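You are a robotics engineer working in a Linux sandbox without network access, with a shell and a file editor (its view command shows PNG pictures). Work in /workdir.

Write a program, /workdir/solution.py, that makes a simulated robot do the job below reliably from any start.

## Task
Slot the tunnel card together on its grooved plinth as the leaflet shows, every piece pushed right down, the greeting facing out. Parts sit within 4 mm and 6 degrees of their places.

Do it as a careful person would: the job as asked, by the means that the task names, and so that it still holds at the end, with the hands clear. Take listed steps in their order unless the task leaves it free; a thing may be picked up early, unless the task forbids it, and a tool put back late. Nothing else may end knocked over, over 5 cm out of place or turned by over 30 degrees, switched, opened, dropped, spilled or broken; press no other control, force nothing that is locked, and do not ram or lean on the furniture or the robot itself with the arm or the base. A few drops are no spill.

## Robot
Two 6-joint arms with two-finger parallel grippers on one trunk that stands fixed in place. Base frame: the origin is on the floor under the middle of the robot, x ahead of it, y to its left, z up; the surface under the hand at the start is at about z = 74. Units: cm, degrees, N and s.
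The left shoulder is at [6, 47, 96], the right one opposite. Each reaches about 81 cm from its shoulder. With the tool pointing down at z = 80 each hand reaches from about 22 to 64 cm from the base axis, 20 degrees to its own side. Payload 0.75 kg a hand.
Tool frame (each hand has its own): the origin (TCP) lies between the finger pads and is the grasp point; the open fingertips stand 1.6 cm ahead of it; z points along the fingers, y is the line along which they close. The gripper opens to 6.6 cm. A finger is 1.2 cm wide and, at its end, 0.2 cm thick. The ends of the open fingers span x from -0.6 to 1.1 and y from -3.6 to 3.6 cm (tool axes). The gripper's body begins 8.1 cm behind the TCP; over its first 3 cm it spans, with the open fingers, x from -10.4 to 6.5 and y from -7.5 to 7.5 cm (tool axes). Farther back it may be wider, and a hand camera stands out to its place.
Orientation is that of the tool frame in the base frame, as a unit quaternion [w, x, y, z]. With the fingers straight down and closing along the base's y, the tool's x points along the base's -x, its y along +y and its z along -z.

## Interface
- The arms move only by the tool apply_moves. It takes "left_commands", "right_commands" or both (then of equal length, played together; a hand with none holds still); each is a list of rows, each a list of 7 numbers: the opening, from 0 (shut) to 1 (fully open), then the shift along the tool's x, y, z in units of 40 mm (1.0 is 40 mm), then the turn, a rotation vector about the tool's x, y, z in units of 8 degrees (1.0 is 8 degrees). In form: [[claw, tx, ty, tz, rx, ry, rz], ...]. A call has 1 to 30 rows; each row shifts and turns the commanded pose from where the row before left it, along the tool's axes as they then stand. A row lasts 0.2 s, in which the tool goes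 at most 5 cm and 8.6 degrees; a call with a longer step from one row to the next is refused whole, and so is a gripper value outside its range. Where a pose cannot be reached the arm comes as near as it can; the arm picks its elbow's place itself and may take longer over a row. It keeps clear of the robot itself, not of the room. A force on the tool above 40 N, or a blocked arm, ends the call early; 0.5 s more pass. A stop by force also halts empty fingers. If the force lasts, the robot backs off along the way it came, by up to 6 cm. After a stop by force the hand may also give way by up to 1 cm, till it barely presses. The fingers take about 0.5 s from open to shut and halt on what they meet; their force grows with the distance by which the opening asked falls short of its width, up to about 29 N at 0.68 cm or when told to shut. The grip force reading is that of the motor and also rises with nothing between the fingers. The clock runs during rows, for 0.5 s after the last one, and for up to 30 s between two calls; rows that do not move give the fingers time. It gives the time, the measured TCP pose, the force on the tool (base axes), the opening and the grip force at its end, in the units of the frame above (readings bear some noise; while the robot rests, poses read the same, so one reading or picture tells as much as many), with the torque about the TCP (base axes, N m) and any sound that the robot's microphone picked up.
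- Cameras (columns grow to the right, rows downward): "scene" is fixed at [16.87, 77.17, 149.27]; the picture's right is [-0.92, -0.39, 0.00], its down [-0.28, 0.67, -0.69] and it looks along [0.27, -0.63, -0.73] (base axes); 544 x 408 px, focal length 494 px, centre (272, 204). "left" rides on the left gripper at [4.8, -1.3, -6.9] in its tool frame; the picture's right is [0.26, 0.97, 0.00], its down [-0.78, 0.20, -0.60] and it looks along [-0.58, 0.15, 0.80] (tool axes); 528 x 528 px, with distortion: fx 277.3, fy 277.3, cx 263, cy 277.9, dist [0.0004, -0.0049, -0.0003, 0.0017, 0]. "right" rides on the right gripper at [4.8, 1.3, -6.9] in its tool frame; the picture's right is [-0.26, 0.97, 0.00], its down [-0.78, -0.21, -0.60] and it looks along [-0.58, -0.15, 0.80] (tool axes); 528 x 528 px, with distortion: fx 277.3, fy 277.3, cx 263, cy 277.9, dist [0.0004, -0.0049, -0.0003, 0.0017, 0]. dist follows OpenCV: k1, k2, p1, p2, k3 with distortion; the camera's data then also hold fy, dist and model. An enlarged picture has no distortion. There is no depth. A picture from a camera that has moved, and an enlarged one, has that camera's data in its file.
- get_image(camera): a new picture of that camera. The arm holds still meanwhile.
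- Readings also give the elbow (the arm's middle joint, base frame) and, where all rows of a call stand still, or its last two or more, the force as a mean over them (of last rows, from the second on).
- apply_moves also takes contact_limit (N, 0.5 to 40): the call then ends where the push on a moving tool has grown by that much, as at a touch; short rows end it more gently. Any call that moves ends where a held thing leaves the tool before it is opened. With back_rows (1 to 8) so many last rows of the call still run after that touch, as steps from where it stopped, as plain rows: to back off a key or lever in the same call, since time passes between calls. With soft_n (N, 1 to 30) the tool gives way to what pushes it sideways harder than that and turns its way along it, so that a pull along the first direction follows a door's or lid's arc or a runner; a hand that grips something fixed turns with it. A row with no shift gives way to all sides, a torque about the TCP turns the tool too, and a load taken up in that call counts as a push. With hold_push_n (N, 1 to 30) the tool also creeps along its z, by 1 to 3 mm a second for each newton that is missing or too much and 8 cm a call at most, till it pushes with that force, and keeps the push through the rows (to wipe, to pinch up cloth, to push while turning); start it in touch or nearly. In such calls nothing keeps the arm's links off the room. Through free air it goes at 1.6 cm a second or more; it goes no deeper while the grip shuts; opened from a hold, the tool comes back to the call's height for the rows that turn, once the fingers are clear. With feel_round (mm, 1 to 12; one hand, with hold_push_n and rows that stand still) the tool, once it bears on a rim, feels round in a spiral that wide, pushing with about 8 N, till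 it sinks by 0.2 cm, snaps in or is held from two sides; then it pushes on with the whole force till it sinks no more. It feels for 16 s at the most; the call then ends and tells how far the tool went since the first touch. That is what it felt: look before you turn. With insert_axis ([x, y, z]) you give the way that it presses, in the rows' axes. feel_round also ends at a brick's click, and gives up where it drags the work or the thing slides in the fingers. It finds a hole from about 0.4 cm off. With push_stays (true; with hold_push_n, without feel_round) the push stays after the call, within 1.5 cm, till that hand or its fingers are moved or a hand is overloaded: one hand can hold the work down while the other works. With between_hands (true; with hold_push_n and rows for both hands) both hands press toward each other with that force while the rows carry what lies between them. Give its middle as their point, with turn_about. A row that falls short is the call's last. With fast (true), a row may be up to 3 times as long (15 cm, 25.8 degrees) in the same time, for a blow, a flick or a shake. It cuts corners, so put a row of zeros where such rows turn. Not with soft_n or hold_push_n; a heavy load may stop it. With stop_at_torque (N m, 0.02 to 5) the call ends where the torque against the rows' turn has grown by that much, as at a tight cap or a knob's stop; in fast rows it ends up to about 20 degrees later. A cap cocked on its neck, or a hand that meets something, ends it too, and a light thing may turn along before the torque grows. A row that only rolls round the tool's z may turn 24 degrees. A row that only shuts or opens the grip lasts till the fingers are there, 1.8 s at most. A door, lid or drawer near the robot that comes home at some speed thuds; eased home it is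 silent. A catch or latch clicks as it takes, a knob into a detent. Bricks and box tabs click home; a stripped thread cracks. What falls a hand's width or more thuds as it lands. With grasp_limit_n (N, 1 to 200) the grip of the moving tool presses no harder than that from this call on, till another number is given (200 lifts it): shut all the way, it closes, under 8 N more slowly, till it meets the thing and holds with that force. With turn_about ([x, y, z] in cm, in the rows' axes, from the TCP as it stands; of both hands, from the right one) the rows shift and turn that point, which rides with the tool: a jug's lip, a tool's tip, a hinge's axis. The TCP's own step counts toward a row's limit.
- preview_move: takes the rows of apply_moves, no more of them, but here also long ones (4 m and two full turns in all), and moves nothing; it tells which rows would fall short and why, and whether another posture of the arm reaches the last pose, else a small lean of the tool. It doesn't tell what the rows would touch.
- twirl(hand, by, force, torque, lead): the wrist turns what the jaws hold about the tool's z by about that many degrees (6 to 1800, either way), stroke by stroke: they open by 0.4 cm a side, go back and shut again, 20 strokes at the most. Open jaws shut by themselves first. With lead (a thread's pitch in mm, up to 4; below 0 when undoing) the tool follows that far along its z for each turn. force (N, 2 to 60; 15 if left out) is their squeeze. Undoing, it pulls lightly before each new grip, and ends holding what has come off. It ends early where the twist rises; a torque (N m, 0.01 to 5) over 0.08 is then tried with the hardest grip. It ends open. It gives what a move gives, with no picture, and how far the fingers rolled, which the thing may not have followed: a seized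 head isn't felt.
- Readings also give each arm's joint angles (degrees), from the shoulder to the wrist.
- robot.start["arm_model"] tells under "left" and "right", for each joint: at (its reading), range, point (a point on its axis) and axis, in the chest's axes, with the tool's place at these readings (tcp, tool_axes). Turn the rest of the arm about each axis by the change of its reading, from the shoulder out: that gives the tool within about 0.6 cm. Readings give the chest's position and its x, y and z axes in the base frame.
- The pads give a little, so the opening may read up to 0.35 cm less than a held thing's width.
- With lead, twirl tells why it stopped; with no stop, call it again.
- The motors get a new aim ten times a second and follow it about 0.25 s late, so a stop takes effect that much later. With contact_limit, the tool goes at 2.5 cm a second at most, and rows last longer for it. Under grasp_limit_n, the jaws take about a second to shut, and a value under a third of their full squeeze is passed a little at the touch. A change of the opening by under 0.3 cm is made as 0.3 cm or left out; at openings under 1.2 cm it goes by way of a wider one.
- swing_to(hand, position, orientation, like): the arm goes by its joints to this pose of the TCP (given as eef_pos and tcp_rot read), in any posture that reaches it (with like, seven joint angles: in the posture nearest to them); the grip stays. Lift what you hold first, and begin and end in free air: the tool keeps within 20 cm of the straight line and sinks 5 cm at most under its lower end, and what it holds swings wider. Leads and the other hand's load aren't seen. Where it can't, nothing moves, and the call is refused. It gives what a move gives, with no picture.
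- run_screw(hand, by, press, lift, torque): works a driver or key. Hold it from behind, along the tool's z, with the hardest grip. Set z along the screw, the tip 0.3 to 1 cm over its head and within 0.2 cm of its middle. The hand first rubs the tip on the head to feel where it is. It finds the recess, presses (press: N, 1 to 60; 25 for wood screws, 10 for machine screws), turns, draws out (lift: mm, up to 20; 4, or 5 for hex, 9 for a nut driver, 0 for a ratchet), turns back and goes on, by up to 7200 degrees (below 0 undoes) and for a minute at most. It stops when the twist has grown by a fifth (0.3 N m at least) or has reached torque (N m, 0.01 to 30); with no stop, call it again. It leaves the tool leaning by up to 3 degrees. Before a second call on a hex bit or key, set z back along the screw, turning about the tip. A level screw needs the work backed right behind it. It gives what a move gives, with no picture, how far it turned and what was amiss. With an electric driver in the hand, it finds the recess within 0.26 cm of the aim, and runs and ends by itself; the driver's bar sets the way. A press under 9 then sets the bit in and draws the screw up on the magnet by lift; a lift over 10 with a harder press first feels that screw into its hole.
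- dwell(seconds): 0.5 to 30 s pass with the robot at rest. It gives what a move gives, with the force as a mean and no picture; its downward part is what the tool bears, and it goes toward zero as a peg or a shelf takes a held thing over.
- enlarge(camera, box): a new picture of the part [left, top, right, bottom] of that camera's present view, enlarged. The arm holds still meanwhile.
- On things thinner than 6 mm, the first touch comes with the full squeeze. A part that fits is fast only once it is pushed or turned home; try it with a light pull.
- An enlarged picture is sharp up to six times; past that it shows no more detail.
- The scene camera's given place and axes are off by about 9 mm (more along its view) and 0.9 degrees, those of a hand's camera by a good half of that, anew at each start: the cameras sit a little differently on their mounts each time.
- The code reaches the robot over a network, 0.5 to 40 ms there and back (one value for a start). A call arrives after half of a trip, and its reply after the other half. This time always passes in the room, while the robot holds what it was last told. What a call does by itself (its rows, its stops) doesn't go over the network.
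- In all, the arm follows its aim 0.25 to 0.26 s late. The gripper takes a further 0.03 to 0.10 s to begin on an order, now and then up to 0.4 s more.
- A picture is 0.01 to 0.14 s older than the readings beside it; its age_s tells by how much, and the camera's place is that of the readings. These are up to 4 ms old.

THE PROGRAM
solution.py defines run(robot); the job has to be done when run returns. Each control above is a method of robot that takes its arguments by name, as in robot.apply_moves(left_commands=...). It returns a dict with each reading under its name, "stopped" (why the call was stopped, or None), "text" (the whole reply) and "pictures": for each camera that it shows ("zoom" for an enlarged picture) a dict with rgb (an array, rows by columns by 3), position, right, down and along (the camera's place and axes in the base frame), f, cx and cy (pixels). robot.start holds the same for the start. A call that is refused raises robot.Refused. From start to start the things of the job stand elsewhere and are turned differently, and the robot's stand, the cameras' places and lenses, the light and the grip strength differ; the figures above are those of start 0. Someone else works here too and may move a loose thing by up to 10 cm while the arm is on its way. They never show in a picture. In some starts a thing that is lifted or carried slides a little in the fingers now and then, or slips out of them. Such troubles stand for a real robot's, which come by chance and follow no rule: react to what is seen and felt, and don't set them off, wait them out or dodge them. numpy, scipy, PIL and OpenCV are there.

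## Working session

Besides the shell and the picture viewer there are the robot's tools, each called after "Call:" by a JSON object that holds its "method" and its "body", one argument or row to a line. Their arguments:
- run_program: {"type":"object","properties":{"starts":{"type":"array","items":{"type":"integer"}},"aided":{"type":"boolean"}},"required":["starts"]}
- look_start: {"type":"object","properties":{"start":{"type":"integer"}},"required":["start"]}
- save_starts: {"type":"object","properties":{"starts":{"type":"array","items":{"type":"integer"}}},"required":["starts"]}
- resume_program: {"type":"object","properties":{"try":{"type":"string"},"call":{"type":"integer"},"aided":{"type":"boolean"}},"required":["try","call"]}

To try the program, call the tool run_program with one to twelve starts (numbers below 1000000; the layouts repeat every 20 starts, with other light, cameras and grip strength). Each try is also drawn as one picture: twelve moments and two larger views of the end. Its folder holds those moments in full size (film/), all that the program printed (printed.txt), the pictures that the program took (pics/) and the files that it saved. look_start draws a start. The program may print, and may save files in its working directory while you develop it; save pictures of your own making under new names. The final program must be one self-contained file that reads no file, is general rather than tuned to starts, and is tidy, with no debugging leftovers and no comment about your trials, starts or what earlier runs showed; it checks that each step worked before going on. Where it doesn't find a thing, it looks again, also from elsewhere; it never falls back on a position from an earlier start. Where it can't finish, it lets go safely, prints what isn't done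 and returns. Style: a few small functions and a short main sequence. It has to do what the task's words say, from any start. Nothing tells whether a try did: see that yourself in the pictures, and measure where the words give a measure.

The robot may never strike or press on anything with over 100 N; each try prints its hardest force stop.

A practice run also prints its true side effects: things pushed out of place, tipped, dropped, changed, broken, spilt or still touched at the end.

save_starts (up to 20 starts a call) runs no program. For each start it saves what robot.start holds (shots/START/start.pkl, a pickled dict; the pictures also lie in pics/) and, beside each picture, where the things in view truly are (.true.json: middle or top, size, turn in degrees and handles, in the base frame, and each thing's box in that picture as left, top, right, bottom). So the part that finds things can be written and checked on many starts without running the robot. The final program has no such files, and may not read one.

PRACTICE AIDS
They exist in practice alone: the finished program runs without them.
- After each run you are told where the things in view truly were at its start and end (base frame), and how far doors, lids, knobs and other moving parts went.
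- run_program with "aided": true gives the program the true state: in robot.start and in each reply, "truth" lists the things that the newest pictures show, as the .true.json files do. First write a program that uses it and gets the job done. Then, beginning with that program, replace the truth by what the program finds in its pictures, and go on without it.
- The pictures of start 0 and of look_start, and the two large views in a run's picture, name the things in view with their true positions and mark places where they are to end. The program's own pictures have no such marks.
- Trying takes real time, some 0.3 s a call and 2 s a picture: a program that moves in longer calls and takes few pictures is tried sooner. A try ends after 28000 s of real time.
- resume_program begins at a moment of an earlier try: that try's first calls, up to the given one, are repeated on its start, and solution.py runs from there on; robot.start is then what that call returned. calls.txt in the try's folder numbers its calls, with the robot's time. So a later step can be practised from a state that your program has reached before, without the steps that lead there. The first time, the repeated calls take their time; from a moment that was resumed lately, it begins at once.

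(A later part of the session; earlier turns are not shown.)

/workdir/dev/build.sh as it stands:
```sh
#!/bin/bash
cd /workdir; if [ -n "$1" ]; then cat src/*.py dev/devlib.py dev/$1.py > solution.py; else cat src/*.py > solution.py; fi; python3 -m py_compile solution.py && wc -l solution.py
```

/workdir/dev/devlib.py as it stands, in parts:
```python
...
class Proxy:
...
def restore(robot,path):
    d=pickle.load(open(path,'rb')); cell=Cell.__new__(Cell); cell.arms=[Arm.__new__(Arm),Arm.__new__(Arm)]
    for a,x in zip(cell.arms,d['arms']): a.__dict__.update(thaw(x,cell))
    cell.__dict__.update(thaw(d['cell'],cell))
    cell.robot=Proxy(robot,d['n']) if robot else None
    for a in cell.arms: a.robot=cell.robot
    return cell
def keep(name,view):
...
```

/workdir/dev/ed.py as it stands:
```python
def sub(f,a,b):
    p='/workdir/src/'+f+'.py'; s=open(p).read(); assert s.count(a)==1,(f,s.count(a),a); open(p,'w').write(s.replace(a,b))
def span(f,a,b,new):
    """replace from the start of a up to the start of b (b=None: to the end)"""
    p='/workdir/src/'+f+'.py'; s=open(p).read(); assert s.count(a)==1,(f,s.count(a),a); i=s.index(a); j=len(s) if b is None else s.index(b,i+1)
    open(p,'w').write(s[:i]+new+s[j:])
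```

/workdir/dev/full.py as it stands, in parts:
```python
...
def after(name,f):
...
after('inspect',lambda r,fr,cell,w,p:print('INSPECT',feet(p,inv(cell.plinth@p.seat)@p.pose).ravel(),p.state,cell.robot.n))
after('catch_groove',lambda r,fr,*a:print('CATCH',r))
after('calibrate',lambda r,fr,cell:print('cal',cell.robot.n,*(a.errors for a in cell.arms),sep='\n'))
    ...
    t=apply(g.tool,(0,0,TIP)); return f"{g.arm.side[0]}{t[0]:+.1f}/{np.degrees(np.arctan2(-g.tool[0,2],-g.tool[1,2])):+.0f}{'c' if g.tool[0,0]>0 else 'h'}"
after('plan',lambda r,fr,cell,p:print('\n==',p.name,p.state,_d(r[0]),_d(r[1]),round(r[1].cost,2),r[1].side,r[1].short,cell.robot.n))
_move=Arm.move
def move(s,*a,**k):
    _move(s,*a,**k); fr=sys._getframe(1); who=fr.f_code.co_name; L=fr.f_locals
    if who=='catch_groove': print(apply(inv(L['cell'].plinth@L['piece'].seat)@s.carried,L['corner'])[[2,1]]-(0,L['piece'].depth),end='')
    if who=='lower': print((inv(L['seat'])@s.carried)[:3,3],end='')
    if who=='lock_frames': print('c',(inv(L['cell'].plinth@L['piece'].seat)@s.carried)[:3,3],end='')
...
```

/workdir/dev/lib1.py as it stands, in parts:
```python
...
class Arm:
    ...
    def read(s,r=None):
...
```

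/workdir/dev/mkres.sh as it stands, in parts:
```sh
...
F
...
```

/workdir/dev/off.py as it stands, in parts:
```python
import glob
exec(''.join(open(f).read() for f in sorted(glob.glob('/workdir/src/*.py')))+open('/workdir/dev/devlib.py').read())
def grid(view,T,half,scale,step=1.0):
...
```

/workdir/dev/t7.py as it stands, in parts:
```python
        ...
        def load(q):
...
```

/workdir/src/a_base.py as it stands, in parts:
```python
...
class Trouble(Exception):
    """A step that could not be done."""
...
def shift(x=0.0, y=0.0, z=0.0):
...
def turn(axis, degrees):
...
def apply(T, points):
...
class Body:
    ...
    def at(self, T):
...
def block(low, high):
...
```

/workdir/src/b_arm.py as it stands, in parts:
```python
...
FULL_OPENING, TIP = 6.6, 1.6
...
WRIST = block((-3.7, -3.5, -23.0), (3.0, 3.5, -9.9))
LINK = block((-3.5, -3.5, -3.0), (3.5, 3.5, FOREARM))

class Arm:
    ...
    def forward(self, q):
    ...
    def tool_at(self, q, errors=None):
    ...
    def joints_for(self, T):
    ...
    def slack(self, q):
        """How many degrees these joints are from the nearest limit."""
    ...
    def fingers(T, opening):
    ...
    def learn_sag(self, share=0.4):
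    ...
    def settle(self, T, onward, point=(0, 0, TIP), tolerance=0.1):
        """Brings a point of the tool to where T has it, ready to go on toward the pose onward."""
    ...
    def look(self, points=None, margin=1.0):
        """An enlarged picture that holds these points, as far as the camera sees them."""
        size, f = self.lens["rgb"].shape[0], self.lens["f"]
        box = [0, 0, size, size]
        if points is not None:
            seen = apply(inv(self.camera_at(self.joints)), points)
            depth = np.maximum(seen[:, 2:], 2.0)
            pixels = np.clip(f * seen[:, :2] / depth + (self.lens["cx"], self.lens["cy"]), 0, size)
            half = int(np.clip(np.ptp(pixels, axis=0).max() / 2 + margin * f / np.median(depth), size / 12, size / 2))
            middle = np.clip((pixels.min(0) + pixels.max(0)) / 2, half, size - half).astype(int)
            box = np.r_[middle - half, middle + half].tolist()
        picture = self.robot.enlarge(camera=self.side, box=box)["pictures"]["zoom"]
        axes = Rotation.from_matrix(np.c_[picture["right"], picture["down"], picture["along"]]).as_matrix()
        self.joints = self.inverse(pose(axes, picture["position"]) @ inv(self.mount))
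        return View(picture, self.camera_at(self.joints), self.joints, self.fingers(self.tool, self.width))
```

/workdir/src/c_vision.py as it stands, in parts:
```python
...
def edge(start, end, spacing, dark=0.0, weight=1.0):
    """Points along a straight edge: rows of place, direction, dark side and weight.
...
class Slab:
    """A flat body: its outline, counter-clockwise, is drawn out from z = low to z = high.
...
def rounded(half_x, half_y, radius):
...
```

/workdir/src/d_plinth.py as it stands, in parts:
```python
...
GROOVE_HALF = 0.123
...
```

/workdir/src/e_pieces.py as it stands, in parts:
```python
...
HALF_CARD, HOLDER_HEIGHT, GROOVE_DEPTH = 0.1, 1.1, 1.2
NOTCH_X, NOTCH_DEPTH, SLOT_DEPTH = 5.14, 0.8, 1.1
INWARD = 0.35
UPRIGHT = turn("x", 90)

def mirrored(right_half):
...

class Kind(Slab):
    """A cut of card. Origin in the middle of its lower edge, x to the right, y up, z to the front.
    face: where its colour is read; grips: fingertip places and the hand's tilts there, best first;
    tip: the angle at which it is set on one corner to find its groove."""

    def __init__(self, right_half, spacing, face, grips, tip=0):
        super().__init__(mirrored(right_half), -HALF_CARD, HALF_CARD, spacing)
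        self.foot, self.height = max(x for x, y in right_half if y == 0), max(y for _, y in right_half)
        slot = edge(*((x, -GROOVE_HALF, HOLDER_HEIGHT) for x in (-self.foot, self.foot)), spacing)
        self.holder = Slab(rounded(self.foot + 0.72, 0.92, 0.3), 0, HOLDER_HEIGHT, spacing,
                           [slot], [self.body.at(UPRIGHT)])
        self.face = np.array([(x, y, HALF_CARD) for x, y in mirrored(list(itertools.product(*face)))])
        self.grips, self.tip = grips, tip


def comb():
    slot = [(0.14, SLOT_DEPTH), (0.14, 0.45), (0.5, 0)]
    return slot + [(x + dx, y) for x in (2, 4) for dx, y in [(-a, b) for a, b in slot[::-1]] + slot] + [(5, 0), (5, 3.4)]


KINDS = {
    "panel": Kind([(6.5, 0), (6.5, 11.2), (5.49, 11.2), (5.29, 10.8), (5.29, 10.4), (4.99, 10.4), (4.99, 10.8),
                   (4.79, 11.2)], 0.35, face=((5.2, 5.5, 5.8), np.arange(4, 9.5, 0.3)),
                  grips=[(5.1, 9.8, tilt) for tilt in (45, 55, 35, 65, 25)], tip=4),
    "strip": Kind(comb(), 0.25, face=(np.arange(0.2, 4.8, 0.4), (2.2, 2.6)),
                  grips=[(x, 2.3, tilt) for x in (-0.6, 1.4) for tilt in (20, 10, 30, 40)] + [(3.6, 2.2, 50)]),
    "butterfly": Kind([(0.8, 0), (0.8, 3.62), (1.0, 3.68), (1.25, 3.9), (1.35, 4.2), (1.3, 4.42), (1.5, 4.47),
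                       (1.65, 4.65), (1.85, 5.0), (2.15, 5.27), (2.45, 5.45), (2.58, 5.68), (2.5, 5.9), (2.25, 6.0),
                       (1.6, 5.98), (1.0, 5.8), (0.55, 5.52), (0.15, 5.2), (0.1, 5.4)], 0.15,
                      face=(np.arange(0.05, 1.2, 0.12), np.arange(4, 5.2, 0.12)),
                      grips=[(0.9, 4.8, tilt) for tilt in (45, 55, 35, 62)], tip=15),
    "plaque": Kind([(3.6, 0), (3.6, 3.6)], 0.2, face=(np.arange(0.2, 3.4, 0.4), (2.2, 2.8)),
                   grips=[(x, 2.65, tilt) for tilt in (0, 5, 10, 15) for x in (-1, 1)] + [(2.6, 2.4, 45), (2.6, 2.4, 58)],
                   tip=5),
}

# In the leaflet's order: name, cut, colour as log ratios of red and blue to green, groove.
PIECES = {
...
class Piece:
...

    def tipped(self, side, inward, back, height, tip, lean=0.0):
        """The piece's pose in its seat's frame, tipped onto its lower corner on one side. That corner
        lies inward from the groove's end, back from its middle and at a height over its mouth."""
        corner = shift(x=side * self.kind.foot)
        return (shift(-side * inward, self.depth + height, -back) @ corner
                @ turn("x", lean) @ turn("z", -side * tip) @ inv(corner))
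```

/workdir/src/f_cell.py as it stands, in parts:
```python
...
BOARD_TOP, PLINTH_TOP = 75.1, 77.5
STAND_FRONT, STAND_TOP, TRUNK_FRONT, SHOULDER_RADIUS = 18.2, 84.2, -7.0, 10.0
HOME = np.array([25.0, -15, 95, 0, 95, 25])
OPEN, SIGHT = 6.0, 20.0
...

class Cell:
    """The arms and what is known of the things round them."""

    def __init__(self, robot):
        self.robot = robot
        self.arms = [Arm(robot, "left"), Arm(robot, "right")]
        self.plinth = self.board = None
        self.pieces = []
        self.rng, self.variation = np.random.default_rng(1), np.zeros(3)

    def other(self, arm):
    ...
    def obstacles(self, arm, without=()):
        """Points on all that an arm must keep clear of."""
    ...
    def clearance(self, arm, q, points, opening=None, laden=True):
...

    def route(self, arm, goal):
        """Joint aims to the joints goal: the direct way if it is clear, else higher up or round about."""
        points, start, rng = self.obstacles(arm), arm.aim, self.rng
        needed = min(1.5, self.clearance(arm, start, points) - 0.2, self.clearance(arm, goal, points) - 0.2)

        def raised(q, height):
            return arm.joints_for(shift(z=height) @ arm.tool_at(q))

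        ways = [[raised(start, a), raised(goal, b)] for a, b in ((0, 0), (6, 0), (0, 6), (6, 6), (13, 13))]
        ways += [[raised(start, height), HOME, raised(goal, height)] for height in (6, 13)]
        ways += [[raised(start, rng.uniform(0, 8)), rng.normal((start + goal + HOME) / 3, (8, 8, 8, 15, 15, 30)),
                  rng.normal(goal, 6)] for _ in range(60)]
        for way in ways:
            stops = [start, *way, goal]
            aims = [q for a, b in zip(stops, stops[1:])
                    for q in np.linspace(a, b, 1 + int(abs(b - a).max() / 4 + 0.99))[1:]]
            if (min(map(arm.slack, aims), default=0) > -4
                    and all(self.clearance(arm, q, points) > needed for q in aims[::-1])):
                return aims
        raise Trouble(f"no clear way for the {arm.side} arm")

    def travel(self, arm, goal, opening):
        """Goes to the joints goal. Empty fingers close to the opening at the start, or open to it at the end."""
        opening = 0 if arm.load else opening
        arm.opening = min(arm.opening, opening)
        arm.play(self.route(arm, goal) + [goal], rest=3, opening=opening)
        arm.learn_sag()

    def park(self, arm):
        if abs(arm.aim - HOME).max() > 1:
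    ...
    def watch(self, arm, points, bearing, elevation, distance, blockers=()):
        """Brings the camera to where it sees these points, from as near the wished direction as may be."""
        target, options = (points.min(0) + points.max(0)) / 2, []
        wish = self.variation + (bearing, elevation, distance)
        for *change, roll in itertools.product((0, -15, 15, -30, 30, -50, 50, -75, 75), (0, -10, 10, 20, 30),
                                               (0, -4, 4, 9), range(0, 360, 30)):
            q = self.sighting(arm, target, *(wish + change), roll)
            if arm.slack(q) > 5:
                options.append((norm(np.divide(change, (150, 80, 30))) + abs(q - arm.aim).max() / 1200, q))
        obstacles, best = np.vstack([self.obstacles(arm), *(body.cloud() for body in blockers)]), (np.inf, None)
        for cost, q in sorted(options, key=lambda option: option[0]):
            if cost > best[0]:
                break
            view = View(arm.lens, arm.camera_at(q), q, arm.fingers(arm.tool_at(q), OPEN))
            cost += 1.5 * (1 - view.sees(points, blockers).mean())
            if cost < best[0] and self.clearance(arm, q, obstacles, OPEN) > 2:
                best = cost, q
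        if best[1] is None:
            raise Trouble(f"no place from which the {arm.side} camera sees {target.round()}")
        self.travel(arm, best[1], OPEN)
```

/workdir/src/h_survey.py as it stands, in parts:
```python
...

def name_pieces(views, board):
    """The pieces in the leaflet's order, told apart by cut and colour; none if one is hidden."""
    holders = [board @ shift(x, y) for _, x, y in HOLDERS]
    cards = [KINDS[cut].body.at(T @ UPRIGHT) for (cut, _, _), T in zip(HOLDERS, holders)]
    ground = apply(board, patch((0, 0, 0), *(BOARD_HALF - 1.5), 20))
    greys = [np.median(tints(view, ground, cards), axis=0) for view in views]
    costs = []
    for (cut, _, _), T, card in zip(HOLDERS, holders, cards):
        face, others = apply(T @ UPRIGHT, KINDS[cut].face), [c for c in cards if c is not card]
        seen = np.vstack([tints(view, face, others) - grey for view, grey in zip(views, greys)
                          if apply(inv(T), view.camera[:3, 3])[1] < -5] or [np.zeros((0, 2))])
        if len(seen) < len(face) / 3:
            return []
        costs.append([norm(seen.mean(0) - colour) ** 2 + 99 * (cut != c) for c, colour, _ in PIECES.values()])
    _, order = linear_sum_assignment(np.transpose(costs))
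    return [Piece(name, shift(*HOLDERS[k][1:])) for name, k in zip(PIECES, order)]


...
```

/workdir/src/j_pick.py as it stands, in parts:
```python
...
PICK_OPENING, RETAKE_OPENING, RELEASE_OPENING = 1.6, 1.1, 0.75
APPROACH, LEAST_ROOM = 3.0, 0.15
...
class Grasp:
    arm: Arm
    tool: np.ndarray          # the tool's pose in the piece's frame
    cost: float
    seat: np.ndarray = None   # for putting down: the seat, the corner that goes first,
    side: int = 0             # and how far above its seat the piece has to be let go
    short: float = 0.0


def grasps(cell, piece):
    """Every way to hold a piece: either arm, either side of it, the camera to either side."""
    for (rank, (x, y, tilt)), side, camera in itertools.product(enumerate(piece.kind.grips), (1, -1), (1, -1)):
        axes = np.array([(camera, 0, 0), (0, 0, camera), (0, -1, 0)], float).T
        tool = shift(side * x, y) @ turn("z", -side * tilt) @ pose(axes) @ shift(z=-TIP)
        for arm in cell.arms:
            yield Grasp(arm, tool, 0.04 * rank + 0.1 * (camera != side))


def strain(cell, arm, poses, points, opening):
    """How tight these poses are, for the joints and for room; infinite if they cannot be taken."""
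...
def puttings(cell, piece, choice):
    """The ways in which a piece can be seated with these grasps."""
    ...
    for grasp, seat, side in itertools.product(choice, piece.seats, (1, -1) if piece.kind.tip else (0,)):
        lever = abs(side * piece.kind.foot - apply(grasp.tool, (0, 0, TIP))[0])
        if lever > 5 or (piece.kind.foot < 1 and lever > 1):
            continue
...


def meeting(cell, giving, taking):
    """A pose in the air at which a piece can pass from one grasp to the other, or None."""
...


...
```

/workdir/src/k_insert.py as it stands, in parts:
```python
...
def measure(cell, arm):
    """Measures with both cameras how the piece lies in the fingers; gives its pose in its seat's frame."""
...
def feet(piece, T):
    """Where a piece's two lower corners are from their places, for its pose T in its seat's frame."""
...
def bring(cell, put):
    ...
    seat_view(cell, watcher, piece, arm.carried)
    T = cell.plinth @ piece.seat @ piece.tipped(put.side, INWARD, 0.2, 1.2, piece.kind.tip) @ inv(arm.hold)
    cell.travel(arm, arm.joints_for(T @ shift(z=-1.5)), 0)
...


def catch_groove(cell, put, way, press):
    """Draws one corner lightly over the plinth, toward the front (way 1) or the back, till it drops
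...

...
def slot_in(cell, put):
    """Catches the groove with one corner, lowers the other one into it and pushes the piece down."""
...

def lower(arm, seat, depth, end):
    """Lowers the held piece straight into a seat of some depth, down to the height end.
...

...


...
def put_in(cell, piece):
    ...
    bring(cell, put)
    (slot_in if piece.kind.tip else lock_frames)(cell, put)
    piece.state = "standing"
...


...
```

View /workdir/pics/a.png

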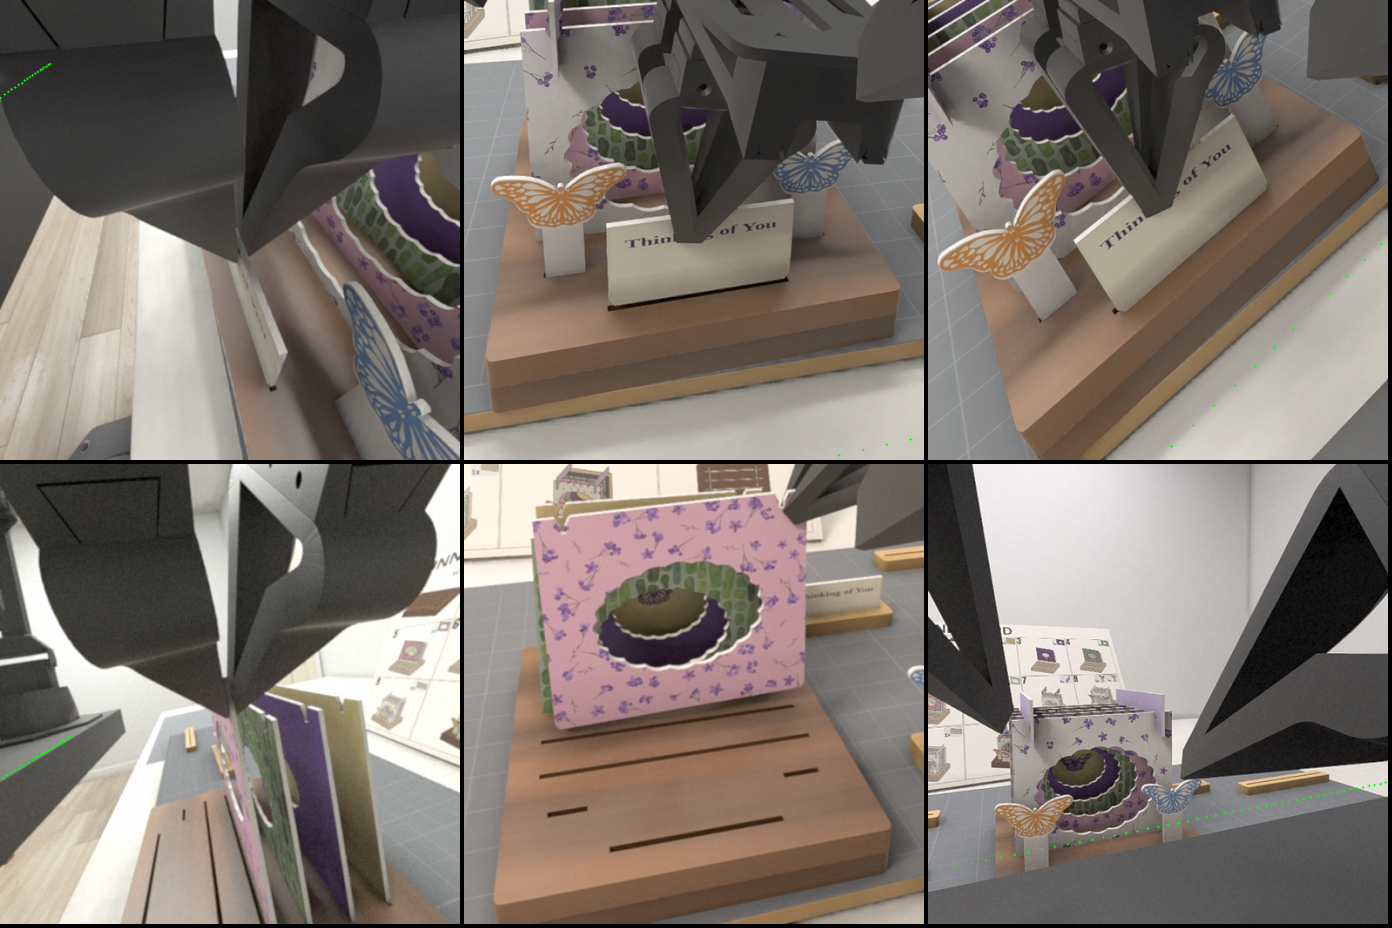

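```bash
cd /workdir; cat > /tmp/e.py <<'E'
exec(open('/workdir/dev/ed.py').read())
# chamfers
span('e_pieces','class Kind(Slab):','def comb():','''class Kind(Slab):
    """A cut of card. Origin in the middle of its lower edge, x to the right, y up, z to the front.
    face: where its colour is read; grips: fingertip places and the hand's tilts there, best first;
    tip: the angle at which it is set on one toe, an end of its lower edge, to find its groove."""

    def __init__(self, right_half, spacing, face, grips, tip=0):
        super().__init__(mirrored(right_half), -HALF_CARD, HALF_CARD, spacing)
        self.toe, self.foot = (max(x for x, y in right_half if y <= top) for top in (0, 0.3))
        self.height = max(y for _, y in right_half)
        slot = edge(*((x, -GROOVE_HALF, HOLDER_HEIGHT) for x in (-self.foot, self.foot)), spacing)
        self.holder = Slab(rounded(self.foot + 0.72, 0.92, 0.3), 0, HOLDER_HEIGHT, spacing,
                           [slot], [self.body.at(UPRIGHT)])
        self.face = np.array([(x, y, HALF_CARD) for x, y in mirrored(list(itertools.product(*face)))])
        self.grips, self.tip = grips, tip


''')
span('e_pieces','KINDS = {','# In the leaflet','''KINDS = {
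    "panel": Kind([(6.3, 0), (6.5, 0.3), (6.5, 11.2), (5.49, 11.2), (5.29, 10.8), (5.29, 10.4), (4.99, 10.4),
                   (4.99, 10.8), (4.79, 11.2)], 0.35, face=((5.2, 5.5, 5.8), np.arange(4, 9.5, 0.3)),
                  grips=[(5.1, 9.8, tilt) for tilt in (45, 55, 35, 65, 25)], tip=5),
    "strip": Kind(comb(), 0.25, face=(np.arange(0.2, 4.8, 0.4), (2.2, 2.6)),
                  grips=[(x, 2.3, tilt) for x in (-0.6, 1.4) for tilt in (20, 10, 30, 40)] + [(3.6, 2.2, 50)]),
    "butterfly": Kind([(0.6, 0), (0.8, 0.3), (0.8, 3.62), (1.0, 3.68), (1.25, 3.9), (1.35, 4.2), (1.3, 4.42),
                       (1.5, 4.47), (1.65, 4.65), (1.85, 5.0), (2.15, 5.27), (2.45, 5.45), (2.58, 5.68), (2.5, 5.9),
                       (2.25, 6.0), (1.6, 5.98), (1.0, 5.8), (0.55, 5.52), (0.15, 5.2), (0.1, 5.4)], 0.15,
                      face=(np.arange(0.05, 1.2, 0.12), np.arange(4, 5.2, 0.12)),
                      grips=[(0.9, 4.8, tilt) for tilt in (45, 55, 35, 62)], tip=8),
    "plaque": Kind([(3.4, 0), (3.6, 0.3), (3.6, 3.6)], 0.2, face=(np.arange(0.2, 3.4, 0.4), (2.2, 2.8)),
                   grips=[(x, 2.65, tilt) for tilt in (0, 5, 15) for x in (-1, 1)] + [(2.6, 2.4, 45), (2.6, 2.4, 58)],
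                   tip=5),
}

''')
sub('e_pieces','INWARD = 0.35\n','LEAN = 12.0\n')
span('e_pieces','    def tipped(self',None,'''    def tipped(self, side, ahead, height, tip=1.0, lean=1.0):
        """The piece's pose in its seat's frame, tipped onto the toe on one side and leaning forward, each by a share
        of the full angle. The toe lies ahead of the groove's middle and at a height over its mouth."""
        toe, angle = shift(x=side * self.kind.toe), -side * tip * self.kind.tip
        return shift(0, self.depth + height, ahead) @ toe @ turn("x", lean * LEAN * abs(side)) @ turn("z", angle) @ inv(toe)
''')
span('j_pick','''        lever = abs(side''','''def meeting(''','''        lever = abs(side * piece.kind.toe - apply(grasp.tool, (0, 0, TIP))[0])
        if lever > 5 or (piece.kind.foot < 1 and lever > 1):
            continue
        for short in (0,) if side else (0, 0.6):
            last = shift(y=short) @ grasp.tool
            poses = [last, last @ shift(z=-APPROACH), piece.tipped(side, 0, -0.5, lean=0) @ grasp.tool,
                     *(piece.tipped(side, 0, height) @ grasp.tool for height in (-0.2, 1.5))]
            cost = strain(cell, grasp.arm, [cell.plinth @ seat @ T for T in poses], points, RELEASE_OPENING)
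            if cost < np.inf:
                yield Grasp(grasp.arm, grasp.tool, grasp.cost + cost + short + 0.03 * lever, seat, side, short)


''')
sub('k_insert','piece.tipped(put.side, INWARD, 0.2, 1.2, piece.kind.tip)','piece.tipped(put.side, -0.3 * abs(put.side), 1.2)')
span('k_insert','def catch_groove(','def lower(arm','''def slot_in(cell, put, press):
    """Sets the piece, leaning forward, on one toe behind its groove and draws it forward till the toe drops in.
    Then it is stood upright, laid level and pushed down. Tells whether it went in."""
    arm, piece, lead = put.arm, put.arm.load, np.zeros(3)
    seat, toe = cell.plinth @ piece.seat, np.array([put.side * piece.kind.toe, 0, 0])

    def tool(ahead, height, tip=1.0, lean=1.0):
        return seat @ shift(*lead) @ piece.tipped(put.side, ahead, height, tip, lean) @ inv(arm.hold)

    def place():
        return apply(inv(seat) @ arm.carried, toe) - toe - (0, piece.depth, 0)

    arm.settle(tool(-0.3, 0.3), tool(0, -0.5), apply(arm.hold, toe))
    arm.move(tool(-0.3, -press), step=0.2)
    top = np.clip(place()[1], -0.1, 0.08)
    for ahead in np.arange(-0.15, 0.9, 0.12):
        if place()[1] < top - 0.1 and place()[2] > -0.1 or place()[2] > 0.12:
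            break
        press += 0.02 + np.clip(place()[1] - top, 0, 0.1)
        lead[0] -= 0.4 * place()[0]
        arm.move(tool(ahead, -press), step=0.06)
    lead[2] = ahead / 2
    for tip, lean, sink in ((1, 0.6, 0), (1, 0.3, 0.1), (1, 0, 0.2), (1, 0, 0.35), (0.6, 0, 0.35), (0.3, 0, 0.4),
                            (0, 0, 0.5), (0, 0, 0.8)):
        if tip < 1 and place()[1] > -0.12:
            return False
        lead -= 0.6 * place() * (1, 0, 1)
        arm.move(tool(0, -press - sink, tip, lean), step=0.2)
    if feet(piece, measure(cell, arm))[:, 1].max() > piece.depth - 0.2:
        return False
    arm.move(cell.plinth @ piece.seat @ shift(lead[0], -0.5, lead[2]) @ inv(arm.hold), step=0.2)
    return True


def find_groove(cell, put):
    for press in (0.25, 0.35, 0.2, 0.45):
        if slot_in(cell, put, press):
            return
        put.arm.move(shift(z=1.5) @ put.arm.tool, step=0.4)
        measure(cell, put.arm)
    raise Trouble(f"the {put.arm.load.name} does not find its groove")


''')
sub('k_insert','(slot_in if piece.kind.tip else lock_frames)','(find_groove if piece.kind.tip else lock_frames)')
# stand as a blocker
sub('b_arm','''LINK = block(''','''STAND_FRONT, STAND_TOP = 18.2, 84.2
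STAND = block((-20, -50, 60), (STAND_FRONT, 50, STAND_TOP))
LINK = block(''')
sub('f_cell','STAND_FRONT, STAND_TOP, TRUNK_FRONT, SHOULDER_RADIUS = 18.2, 84.2, -7.0, 10.0','TRUNK_FRONT, SHOULDER_RADIUS = -7.0, 10.0')
sub('b_arm','self.joints, self.fingers(self.tool, self.width))','self.joints, [STAND, *self.fingers(self.tool, self.width)])')
sub('f_cell','q, arm.fingers(arm.tool_at(q), OPEN))','q, [STAND, *arm.fingers(arm.tool_at(q), OPEN)])')
span('f_cell','    def route(self','    def travel(self','''    def route(self, arm, goal):
        """Joint aims to the joints goal: the direct way if it is clear, else higher up or round about.
        Where an end is tight, the way has to gain room as it leaves it."""
        points, start = self.obstacles(arm), arm.aim
        ends = [(q, self.clearance(arm, q, points) - 0.2) for q in (start, goal)]

        def raised(q, height):
            return arm.joints_for(shift(z=height) @ arm.tool_at(q))

        def free(q):
            needed = min(1.5, *(room + 0.03 * abs(q - end).max() for end, room in ends))
            return arm.slack(q) > -4 and self.clearance(arm, q, points) > needed

        for a, b in ((0, 0), (6, 0), (0, 6), (6, 6), (13, 13)):
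            aims = joint_steps(start, raised(start, a), raised(goal, b), goal)
            if all(map(free, aims[::-1])):
                return aims
        stops = grow_way(start, goal, free, self.rng)
        if stops is None:
            raise Trouble(f"no clear way for the {arm.side} arm")
        return joint_steps(*stops)

''')
sub('f_cell','class Cell:','''def joint_steps(*stops):
    return [q for a, b in zip(stops, stops[1:]) for q in np.linspace(a, b, 1 + int(abs(b - a).max() / 4 + 0.99))[1:]]


def grow_way(start, goal, free, rng):
    """Grows trees of free joint poses from both ends till they meet; gives the stops on the way, or None."""
    weights, trees = np.array([3, 2.5, 2, 1, 1.2, 0.5]), ([[start]], [[goal]])

    def nearest(tree, q):
        return tree[np.argmin(norm(([way[-1] for way in tree] - q) * weights, axis=1))]

    def joined(a, b):
        return all(map(free, joint_steps(a, b)))

    for count in range(3000):
        mine, theirs = trees[count % 2], trees[1 - count % 2]
        aim = rng.normal(rng.choice([start, goal, HOME]), rng.uniform(10, 50) / weights)
        way = nearest(mine, aim)
        q = way[-1] + (aim - way[-1]) * min(1, 30 / norm((aim - way[-1]) * weights))
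        if joined(way[-1], q):
            mine.append(way + [q])
            if joined(q, nearest(theirs, q)[-1]):
                stops = (mine[-1] + nearest(theirs, q)[::-1])[::-1 if count % 2 else 1]
                for k in reversed(range(1, len(stops) - 1)):
                    if joined(stops[k - 1], stops[k + 1]):
                        del stops[k]
                return stops
    return None


class Cell:''')
sub('f_cell','''        self.plinth = self.board = None
''','''        self.plinth = self.board = None
        self.last_moved = self.arms[0]
''')
sub('f_cell','''        arm.learn_sag()
''','''        arm.learn_sag()
        self.last_moved = arm
''')
sub('z_main','''    for arm in cell.arms:
        cell.park(arm)


def persist''','''    for arm in (cell.last_moved, cell.other(cell.last_moved)):
        cell.park(arm)


def persist''')
E
python3 /tmp/e.py; python3 - <<'E'
p='/workdir/dev/full.py'; s=open(p).read()
s=s.replace("after('catch_groove',","after('slot_in',")
s=s.replace("""    if who=='catch_groove': print(apply(inv(L['cell'].plinth@L['piece'].seat)@s.carried,L['corner'])[[2,1]]-(0,L['piece'].depth),end='')""","""    if who=='slot_in': print(('|' if 'sink' in L else ' ')+','.join('%.0f'%c for c in 100*L['place']()),end='')""")
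open(p,'w').write(s)
E
time python3 dev/t9.py | sed 's/l-5.1\/-45h/L/g; s/r+5.1\/+45c/R/g'
```

```text
0 L 0.0 | R 0.3 | L 0.3 | r+5.1/+55c 0.3 | L 0.3 | l-0.6/+10c 0.5 | l-0.6/+10c 0.5 | r+0.9/+45c>l-0.9/-55c 0.2 | r+0.9/+55h 0.2 | r+2.6/+58c>l-1.0/+5c 1.0 5
1 L 0.0 | R 0.3 | L 0.3 | r+5.1/+55c 0.3 | L 0.3 | l+0.6/-10h 0.5 | l-0.6/+10c 0.5 | r+0.9/+45c>l-0.9/-55c 0.2 | r+0.9/+55h 0.2 | r-1.0/+5c 1.2 4
2 L 0.0 | R 0.3 | L 0.3 | r+5.1/+55c 0.3 | L 0.3 | l+0.6/-10h 0.5 | l-0.6/+10c 0.5 | NONE | NONE | r-1.0/+5c 1.1 4
3 L 0.0 | L 0.3 | L 0.3 | r+5.1/+55c 0.3 | L 0.3 | l-0.6/+10c 0.5 | l-0.6/+10c 0.5 | r+0.9/+45c>l-0.9/-55c 0.2 | r+0.9/+55h 0.2 | l+1.0/-0h 0.7 5
4 L 0.0 | R 0.3 | L 0.3 | R 0.3 | L 0.3 | l-0.6/+10c 0.5 | l+0.6/-30hS 0.8 | r+0.9/+45c>l-0.9/-55c 0.2 | r+0.9/+55h 0.2 | r+1.0/-0h 0.7 3
5 L 0.0 | R 0.3 | L 0.3 | R 0.3 | L 0.3 | l-0.6/+10c 0.5 | l-0.6/+20c 0.5 | r+0.9/+45c>l-0.9/-55c 0.2 | r+0.9/+55h 0.2 | r+1.0/-0h 0.9 4
6 L 0.0 | R 0.3 | L 0.3 | r+5.1/+55c 0.3 | L 0.3 | l-0.6/+10c 0.5 | l-0.6/+10c 0.5 | r+0.9/+45c>l-0.9/-45c 0.5 | r+0.9/+45h 0.5 | r-1.0/+5c 1.1 5
7 L 0.0 | L 0.3 | L 0.3 | r+5.1/+55c 0.3 | L 0.3 | l-0.6/+10c 0.5 | l-0.6/+10c 0.5 | r+0.9/+45c>l-0.9/-55c 0.2 | r+0.9/+55h 0.2 | l+1.0/-5h 0.9 4
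8 L 0.0 | L 0.3 | L 0.3 | r+5.1/+55c 0.3 | L 0.3 | l+0.6/-10h 0.5 | l+0.6/-10h 0.5 | NONE | NONE | r-1.0/+5c 1.4 4
9 L 0.0 | R 0.3 | L 0.3 | R 0.3 | L 0.3 | l-0.6/+10c 0.5 | l-0.6/+20c 0.5 | NONE | NONE | r-1.0/+5c 1.0 4
10 L 0.0 | L 0.3 | L 0.3 | r+5.1/+55c 0.3 | L 0.3 | l-0.6/+10c 0.5 | l-0.6/+10c 0.5 | r+0.9/+45c>l-0.9/-55c 0.2 | r+0.9/+55h 0.2 | l+1.0/-5h 0.8 5
11 L 0.0 | R 0.3 | L 0.3 | R 0.3 | L 0.3 | l-0.6/+10c 0.5 | l-0.6/+10c 0.5 | l-0.9/-45h 0.4 | r+0.9/+55c 0.1 | r+2.6/+58c>l-1.0/+5c 0.7 4
12 L 0.0 | r+5.1/+55c 0.3 | L 0.3 | r+5.1/+55h 0.4 | L 0.3 | l-0.6/+10c 0.5 | l+0.6/-10h 0.5 | NONE | NONE | r-1.0/+5c 1.1 4
13 L 0.0 | R 0.3 | L 0.3 | R 0.3 | L 0.3 | l-0.6/+10c 0.5 | l+0.6/-40hS 0.9 | r+0.9/+45c>l-0.9/-55c 0.2 | r+0.9/+55h 0.2 | r+1.0/-0h 0.6 4
14 L 0.0 | R 0.3 | L 0.3 | R 0.3 | L 0.3 | l-0.6/+10c 0.5 | l+0.6/-20h 0.5 | NONE | NONE | r+1.0/-0c 0.6 4
15 L 0.0 | R 0.3 | L 0.3 | r+5.1/+55c 0.3 | L 0.3 | l-0.6/+10c 0.5 | l-0.6/+10c 0.5 | r+0.9/+45c>l-0.9/-55c 0.2 | r+0.9/+55h 0.2 | r+2.6/+58c>l-1.0/+5c 0.8 6
16 L 0.0 | R 0.3 | L 0.3 | R 0.3 | L 0.3 | l-0.6/+10c 0.5 | l+0.6/-30hS 0.8 | r+0.9/+45c>l-0.9/-55c 0.2 | r+0.9/+55h 0.2 | r+1.0/-0c 0.6 4
17 L 0.0 | R 0.3 | L 0.3 | R 0.3 | L 0.3 | l-0.6/+10c 0.5 | l+0.6/-20h 0.5 | r+0.9/+45c>l-0.9/-55c 0.2 | r+0.9/+55h 0.2 | r-1.0/+5c 1.1 4
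18 L 0.0 | R 0.3 | L 0.3 | R 0.3 | L 0.3 | l-0.6/+10c 0.5 | l+0.6/-20h 0.5 | r+0.9/+45c>l-0.9/-55c 0.2 | r+0.9/+55h 0.2 | r+1.0/-0h 1.0 4
19 L 0.0 | R 0.3 | L 0.3 | r+5.1/+55c 0.3 | L 0.3 | l-0.6/+10c 0.5 | l-0.6/+10c 0.5 | r+0.9/+45c>l-0.9/-55c 0.2 | r+0.9/+55h 0.2 | r+2.6/+58c>l-1.0/+5c 0.8 6
real	1m28.762s
user	1m28.219s
sys	0m0.125s
```

```bash
cd /workdir; cat > /tmp/e.py <<'E'
exec(open('/workdir/dev/ed.py').read())
sub('e_pieces','LEAN = 12.0\n','')
span('e_pieces','    def tipped(self',None,'''    def tipped(self, side, lean, ahead, height, share=1.0):
        """The piece's pose in its seat's frame, tipped onto the toe on one side, by a share of its angle,
        and leaning forward. The toe lies ahead of the groove's middle and at a height over its mouth."""
        toe, angle = shift(x=side * self.kind.toe), -side * share * self.kind.tip
        return shift(0, self.depth + height, ahead) @ toe @ turn("x", lean) @ turn("z", angle) @ inv(toe)
''')
span('j_pick','''    seat: np.ndarray = None''','''def grasps(''','''    seat: np.ndarray = None   # for putting down: the seat,
    side: int = 0             # the toe that goes first,
    lean: float = 0.0         # the piece's lean as it seeks its groove,
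    short: float = 0.0        # and how far above its seat it has to be let go


''')
span('j_pick','''        for short in (0,) if side''','''def meeting(''','''        for lean, short, loss in ((12, 0, 0), (8, 0, 0.15), (4, 0, 0.4)) if side else ((0, 0, 0), (0, 0.6, 0.6)):
            last = shift(y=short) @ grasp.tool
            poses = [last, last @ shift(z=-APPROACH), piece.tipped(side, 0, 0, -0.5) @ grasp.tool,
                     *(piece.tipped(side, lean, 0, height) @ grasp.tool for height in (-0.2, 1.5))]
            cost = strain(cell, grasp.arm, [cell.plinth @ seat @ T for T in poses], points, RELEASE_OPENING)
            if cost < np.inf:
                yield Grasp(grasp.arm, grasp.tool, grasp.cost + cost + loss + 0.03 * lever, seat, side, lean, short)


''')
sub('k_insert','piece.tipped(put.side, -0.3 * abs(put.side), 1.2)','piece.tipped(put.side, put.lean, -0.3 * abs(put.side), 1.2)')
sub('k_insert','piece.tipped(put.side, ahead, height, tip, lean)','piece.tipped(put.side, lean * put.lean, ahead, height, tip)')
E
python3 /tmp/e.py; sed -i 's/+(.S. if b.short else ..)/+("S" if b.short else "")+f"@{b.lean}"/' dev/t9.py; sed -i 's/r\[1\].side,r\[1\].short/r[1].side,r[1].lean,r[1].short/' dev/full.py
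cat > dev/x11.py <<'E'
def find_groove(cell,put):
    res=[]
    for k in range(NT):
        put.lean=LEANS[k%len(LEANS)]; P=cell.plinth; print('lean',put.lean,end=':')
        ok=slot_in(cell,put,0.25); arm=put.arm; piece=arm.load
        arm.move(shift(z=2.4 if ok else 1.2)@arm.tool,step=.4)
        arm.move(cell.plinth@piece.seat@piece.tipped(put.side,put.lean,-0.3,1.2)@inv(arm.hold),step=.8); measure(cell,arm)
        res.append(f"{put.lean}:{'ok' if ok else 'NO'}/{norm((inv(P)@cell.plinth)[:2,3]):.2f}")
    print('Not done',' '.join(res)); raise KeyError
NT=12; LEANS=(12,8,16,4)
E
python3 - <<'E'
p='/workdir/dev/devlib.py'; s=open(p).read()
s=s.replace("    cell.robot=Proxy(robot,d['n']) if robot else None\n","    cell.robot=Proxy(robot,d['n']) if robot else None\n    cell.__dict__.setdefault('last_moved',cell.arms[0])\n")
open(p,'w').write(s)
E
dev/mkres.sh 035_start50 yello 1 x11
```

```text
1616 solution.py
call 111
```

Call:
{"method": "resume_program", "body": {
  "try": "035_start50",
  "call": 111
}}

```text
start 50: the program ran to its end; ended at 653 s after 308 calls; force stops 0; side effects: layer back is still touched; picture: runs/037_start50/film.png
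truly, at the start (base frame, cm): grooved plinth middle [45.2, 19.2, 76.3], turned -10.0 degrees; yellow back panel middle [51.5, 50.9, 80.7], turned -91.0 degrees; purple frame middle [40.1, -12.4, 80.7], turned -91.0 degrees; green frame middle [32.2, 51.4, 80.7], turned -91.0 degrees; pink frame middle [49.6, -12.7, 80.7], turned -91.0 degrees; white frame middle [41.7, 51.2, 80.7], turned -91.0 degrees; slotted strip middle [46.1, 36.1, 76.8], turned -91.0 degrees; slotted strip middle [36.6, 36.3, 76.8], turned -91.0 degrees; orange card butterfly middle [31.0, -9.4, 78.1], turned -91.0 degrees; blue card butterfly middle [31.3, 2.6, 78.1], turned -91.0 degrees; greeting plaque middle [43.3, 2.5, 76.9], turned -91.0 degrees; grey project board middle [40.7, 19.4, 75.1], turned -91.0 degrees; tunnel card leaflet middle [71.6, 13.7, 87.3], turned -93.0 degrees
truly, at the end (base frame, cm): grooved plinth middle [36.6, 16.9, 76.3], turned -90.0 degrees; yellow back panel middle [42.3, 17.4, 84.6], turned -90.0 degrees; purple frame middle [40.1, -12.4, 80.7], turned -91.0 degrees; green frame middle [32.2, 51.4, 80.7], turned -91.0 degrees; pink frame middle [49.6, -12.7, 80.7], turned -91.0 degrees; white frame middle [41.7, 51.2, 80.7], turned -91.0 degrees; slotted strip middle [46.1, 36.0, 76.8], turned -91.0 degrees; slotted strip middle [36.6, 36.3, 76.8], turned -91.0 degrees; orange card butterfly middle [31.0, -9.4, 78.1], turned -91.0 degrees; blue card butterfly middle [31.3, 2.6, 78.1], turned -91.0 degrees; greeting plaque middle [43.3, 2.5, 76.9], turned -91.0 degrees; grey project board middle [40.7, 19.4, 75.1], turned -91.0 degrees; tunnel card leaflet middle [71.6, 13.7, 87.3], turned -93.0 degrees
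Not done 12:ok/0.15 8:ok/0.13 16:NO/0.01 4:ok/0.04 12:ok/0.12 8:ok/0.08 16:ok/0.13 4:ok/0.14 12:NO/0.01 8:ok/0.05 16:ok/0.09 4:NO/0.00
Not done',' '.join(res)); raise KeyError
Not done: CRASH KeyError()
```

```bash
cd /workdir; grep "^lean" runs/037_start50/log.txt | sed 's/P 0.* d \(\[.*\]\) at \(.*\)/ d\1 at\2/; s/CATCH.*//; s/0\././g; s/  */ /g' | cut -c1-330
```

```text
lean 12: 13,4,-31 9,2,-22 12,2,-19 10,1,-8 2,2,-1 -2,-2,22|-4,-31,18|-5,-39,7|-9,-52,11|-1,-67,1|-10,-81,5|-4,-80,4|0,-91,4|8,-101,-25 d[ .01 -.02 -. -1.39 -.5 .05] at[ .07 .16 . -1.41 -.18 .1 ] 147
lean 8: 6,1,-36 10,-1,-36 8,-2,-20 6,-0,-18 3,-2,-3 -0,-3,9 -4,-8,20|-5,-32,15|-11,-44,12|-13,-53,5|1,-65,-4|1,-80,8|-4,-86,-2|-4,-94,-5|7,-99,-17 d[ . .02 -.01 -.63 -.36 .12] at[ .04 .14 .01 -.5 -.05 .11] 173
lean 16: -1,5,-43 3,2,-38 3,1,-34 2,-2,-20 1,-3,-8 2,-3,2 2,-5,15|4,2,4|7,2,-8|8,-1,-10|12,1,-18
lean 4: 6,4,-37 12,2,-36 7,-1,-23 6,-0,-11 2,-2,7 3,-2,11 0,-4,14|-5,-28,24|-8,-46,20|-10,-63,11|1,-80,-0|-10,-91,4|-4,-94,7|-1,-108,3|4,-117,-8 d[ .02 . -. -.74 -.27 .11] at[ .08 .04 .03 -1.03 -.38 .16] 220
lean 12: 17,5,-31 1,1,-27 -1,-1,-24 -1,0,-23 1,-1,-14 -1,-2,0 -0,-2,5 -0,-13,27|-2,-42,24|-5,-58,19|-7,-66,15|1,-82,13|-4,-97,6|-8,-98,4|-2,-111,-4|13,-117,-21 d[ .01 .01 . -.77 -.44 -.1 ] at[ .08 .02 . -.91 -.16 .13] 246
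lean 8: 11,1,-24 12,0,-28 7,0,-17 3,-1,-11 -1,-1,-8 -4,-3,6 -2,-5,11 -10,-17,32|-9,-47,24|-11,-59,17|-1,-72,7|5,-78,4|-8,-98,4|-5,-104,5|-1,-113,2|4,-120,-8 d[-. .01 .01 -.99 -.33 .02] at[ .08 .02 -. -1.33 -.17 .09] 272
lean 16: -0,6,-46 3,2,-36 -3,-1,-27 -1,-2,-20 0,-4,-3 -1,-7,9|-1,-31,21|-1,-50,14|-3,-60,8|3,-68,2|-3,-84,5|-7,-87,6|-6,-102,-2|12,-119,-17 d[-.01 .02 . -.51 -.38 .04] at[ .06 .02 .04 -.75 -.09 .14] 296
lean 4: 5,2,-37 8,1,-37 6,0,-30 2,-1,-15 -4,-1,-4 -7,-1,1 -2,-2,5 -3,-2,12 -5,-5,29|-3,-46,26|-2,-62,19|-3,-67,11|4,-84,-1|-5,-102,6|-7,-98,3|-9,-106,0|9,-117,-8 d[ .03 .01 -. -1.04 -.37 .04] at[ .08 .02 . -1.27 -.18 .1 ] 323
lean 12: 9,4,-31 14,2,-34 6,0,-29 1,-3,-14 -3,-5,-7 -3,-4,-2 -5,-5,2 -2,-9,15|0,-1,6|3,0,-4|10,-1,-10|10,-1,-12
lean 8: 12,-0,-32 13,-2,-39 4,0,-38 4,2,-34 5,-4,-18 2,-2,-8 -1,-4,3 -3,-13,29|-2,-41,16|-1,-61,10|-6,-65,4|-0,-68,-5|-1,-91,5|-6,-96,4|-5,-109,3|2,-118,-2 d[ .03 .01 -.01 -.87 -.07 -.01] at[ .08 .03 . -.88 -.25 .09] 368
lean 16: 6,2,-45 5,-2,-38 1,-5,-24 -0,-7,-13 -3,-8,-1 -5,-7,-2 -8,-14,22|-2,-33,20|-8,-45,13|-7,-64,12|3,-78,5|-11,-97,7|-3,-106,5|-6,-110,-2|4,-114,-8 d[ .01 .04 -. -.76 -.37 .06] at[ .08 .05 -. -1.02 -.12 -.09] 395
lean 4: 8,-0,-31 11,-2,-35 8,-1,-25 2,-2,-18 0,-1,-9 -4,-4,13|-9,0,2|-7,1,-9|-2,1,-12|8,1,-21
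```

```bash
cd /workdir; cat > /tmp/e.py <<'E'
exec(open('/workdir/dev/ed.py').read())
span('k_insert','''    for ahead in np.arange(-0.15''','''def find_groove''','''    for ahead in np.arange(-0.12, 1.3, 0.13):
        _, height, advance = place()
        if advance > 0.5 or (advance > -0.1 and height < top - 0.1):
            break
        press += np.clip(height - top + 0.03, 0, 0.1)
        lead[0] -= 0.4 * place()[0]
        arm.move(tool(ahead, -press), step=0.06)
    lead[2] = ahead / 2
    for tip, lean, sink in ((1, 0.5, 0.1), (1, 0, 0.2), (1, 0, 0.35), (0.6, 0, 0.35), (0.3, 0, 0.35), (0, 0, 0.4)):
        if tip < 1 and place()[1] > -0.15:
            return False
        lead -= 0.5 * place() * (1, 0, 1)
        arm.move(tool(0, -press - sink, tip, lean), step=0.2)
    if feet(piece, measure(cell, arm))[:, 1].max() > piece.depth - 0.2:
        return False
    arm.move(cell.plinth @ piece.seat @ shift(lead[0], -0.4, lead[2]) @ inv(arm.hold), step=0.2)
    return True


''')
E
python3 /tmp/e.py; sed -i 's/^NT=.*/NT=15; LEANS=(8,4,12)/' dev/x11.py; dev/mkres.sh 035_start50 yello 1 x11
```

```text
1616 solution.py
call 111
```

Call:
{"method": "resume_program", "body": {
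  "try": "035_start50",
  "call": 111
}}

```text
start 50: the program ran to its end; ended at 734 s after 374 calls; force stops 0; side effects: layer back is still touched; picture: runs/038_start50/film.png
truly, at the start (base frame, cm): grooved plinth middle [45.2, 19.2, 76.3], turned -10.0 degrees; yellow back panel middle [51.5, 50.9, 80.7], turned -91.0 degrees; purple frame middle [40.1, -12.4, 80.7], turned -91.0 degrees; green frame middle [32.2, 51.4, 80.7], turned -91.0 degrees; pink frame middle [49.6, -12.7, 80.7], turned -91.0 degrees; white frame middle [41.7, 51.2, 80.7], turned -91.0 degrees; slotted strip middle [46.1, 36.1, 76.8], turned -91.0 degrees; slotted strip middle [36.6, 36.3, 76.8], turned -91.0 degrees; orange card butterfly middle [31.0, -9.4, 78.1], turned -91.0 degrees; blue card butterfly middle [31.3, 2.6, 78.1], turned -91.0 degrees; greeting plaque middle [43.3, 2.5, 76.9], turned -91.0 degrees; grey project board middle [40.7, 19.4, 75.1], turned -91.0 degrees; tunnel card leaflet middle [71.6, 13.7, 87.3], turned -93.0 degrees
truly, at the end (base frame, cm): grooved plinth middle [35.8, 17.2, 76.3], turned -88.0 degrees; yellow back panel middle [40.8, 18.0, 84.7], turned -88.0 degrees; purple frame middle [40.1, -12.4, 80.7], turned -91.0 degrees; green frame middle [32.2, 51.4, 80.7], turned -91.0 degrees; pink frame middle [49.6, -12.7, 80.7], turned -91.0 degrees; white frame middle [41.7, 51.2, 80.7], turned -91.0 degrees; slotted strip middle [46.1, 36.1, 76.8], turned -91.0 degrees; slotted strip middle [36.6, 36.3, 76.8], turned -91.0 degrees; orange card butterfly middle [31.0, -9.4, 78.1], turned -91.0 degrees; blue card butterfly middle [31.3, 2.6, 78.1], turned -91.0 degrees; greeting plaque middle [43.3,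 2.5, 76.9], turned -91.0 degrees; grey project board middle [40.7, 19.4, 75.1], turned -91.0 degrees; tunnel card leaflet middle [71.6, 13.7, 87.3], turned -93.0 degrees
Not done 8:ok/0.05 4:ok/0.06 12:NO/0.07 8:ok/0.03 4:ok/0.01 12:ok/0.04 8:ok/0.02 4:ok/0.02 12:ok/0.07 8:ok/0.01 4:NO/0.01 12:ok/0.03 8:ok/0.02 4:ok/0.00 12:ok/0.03
Not done',' '.join(res)); raise KeyError
Not done: CRASH KeyError()
```

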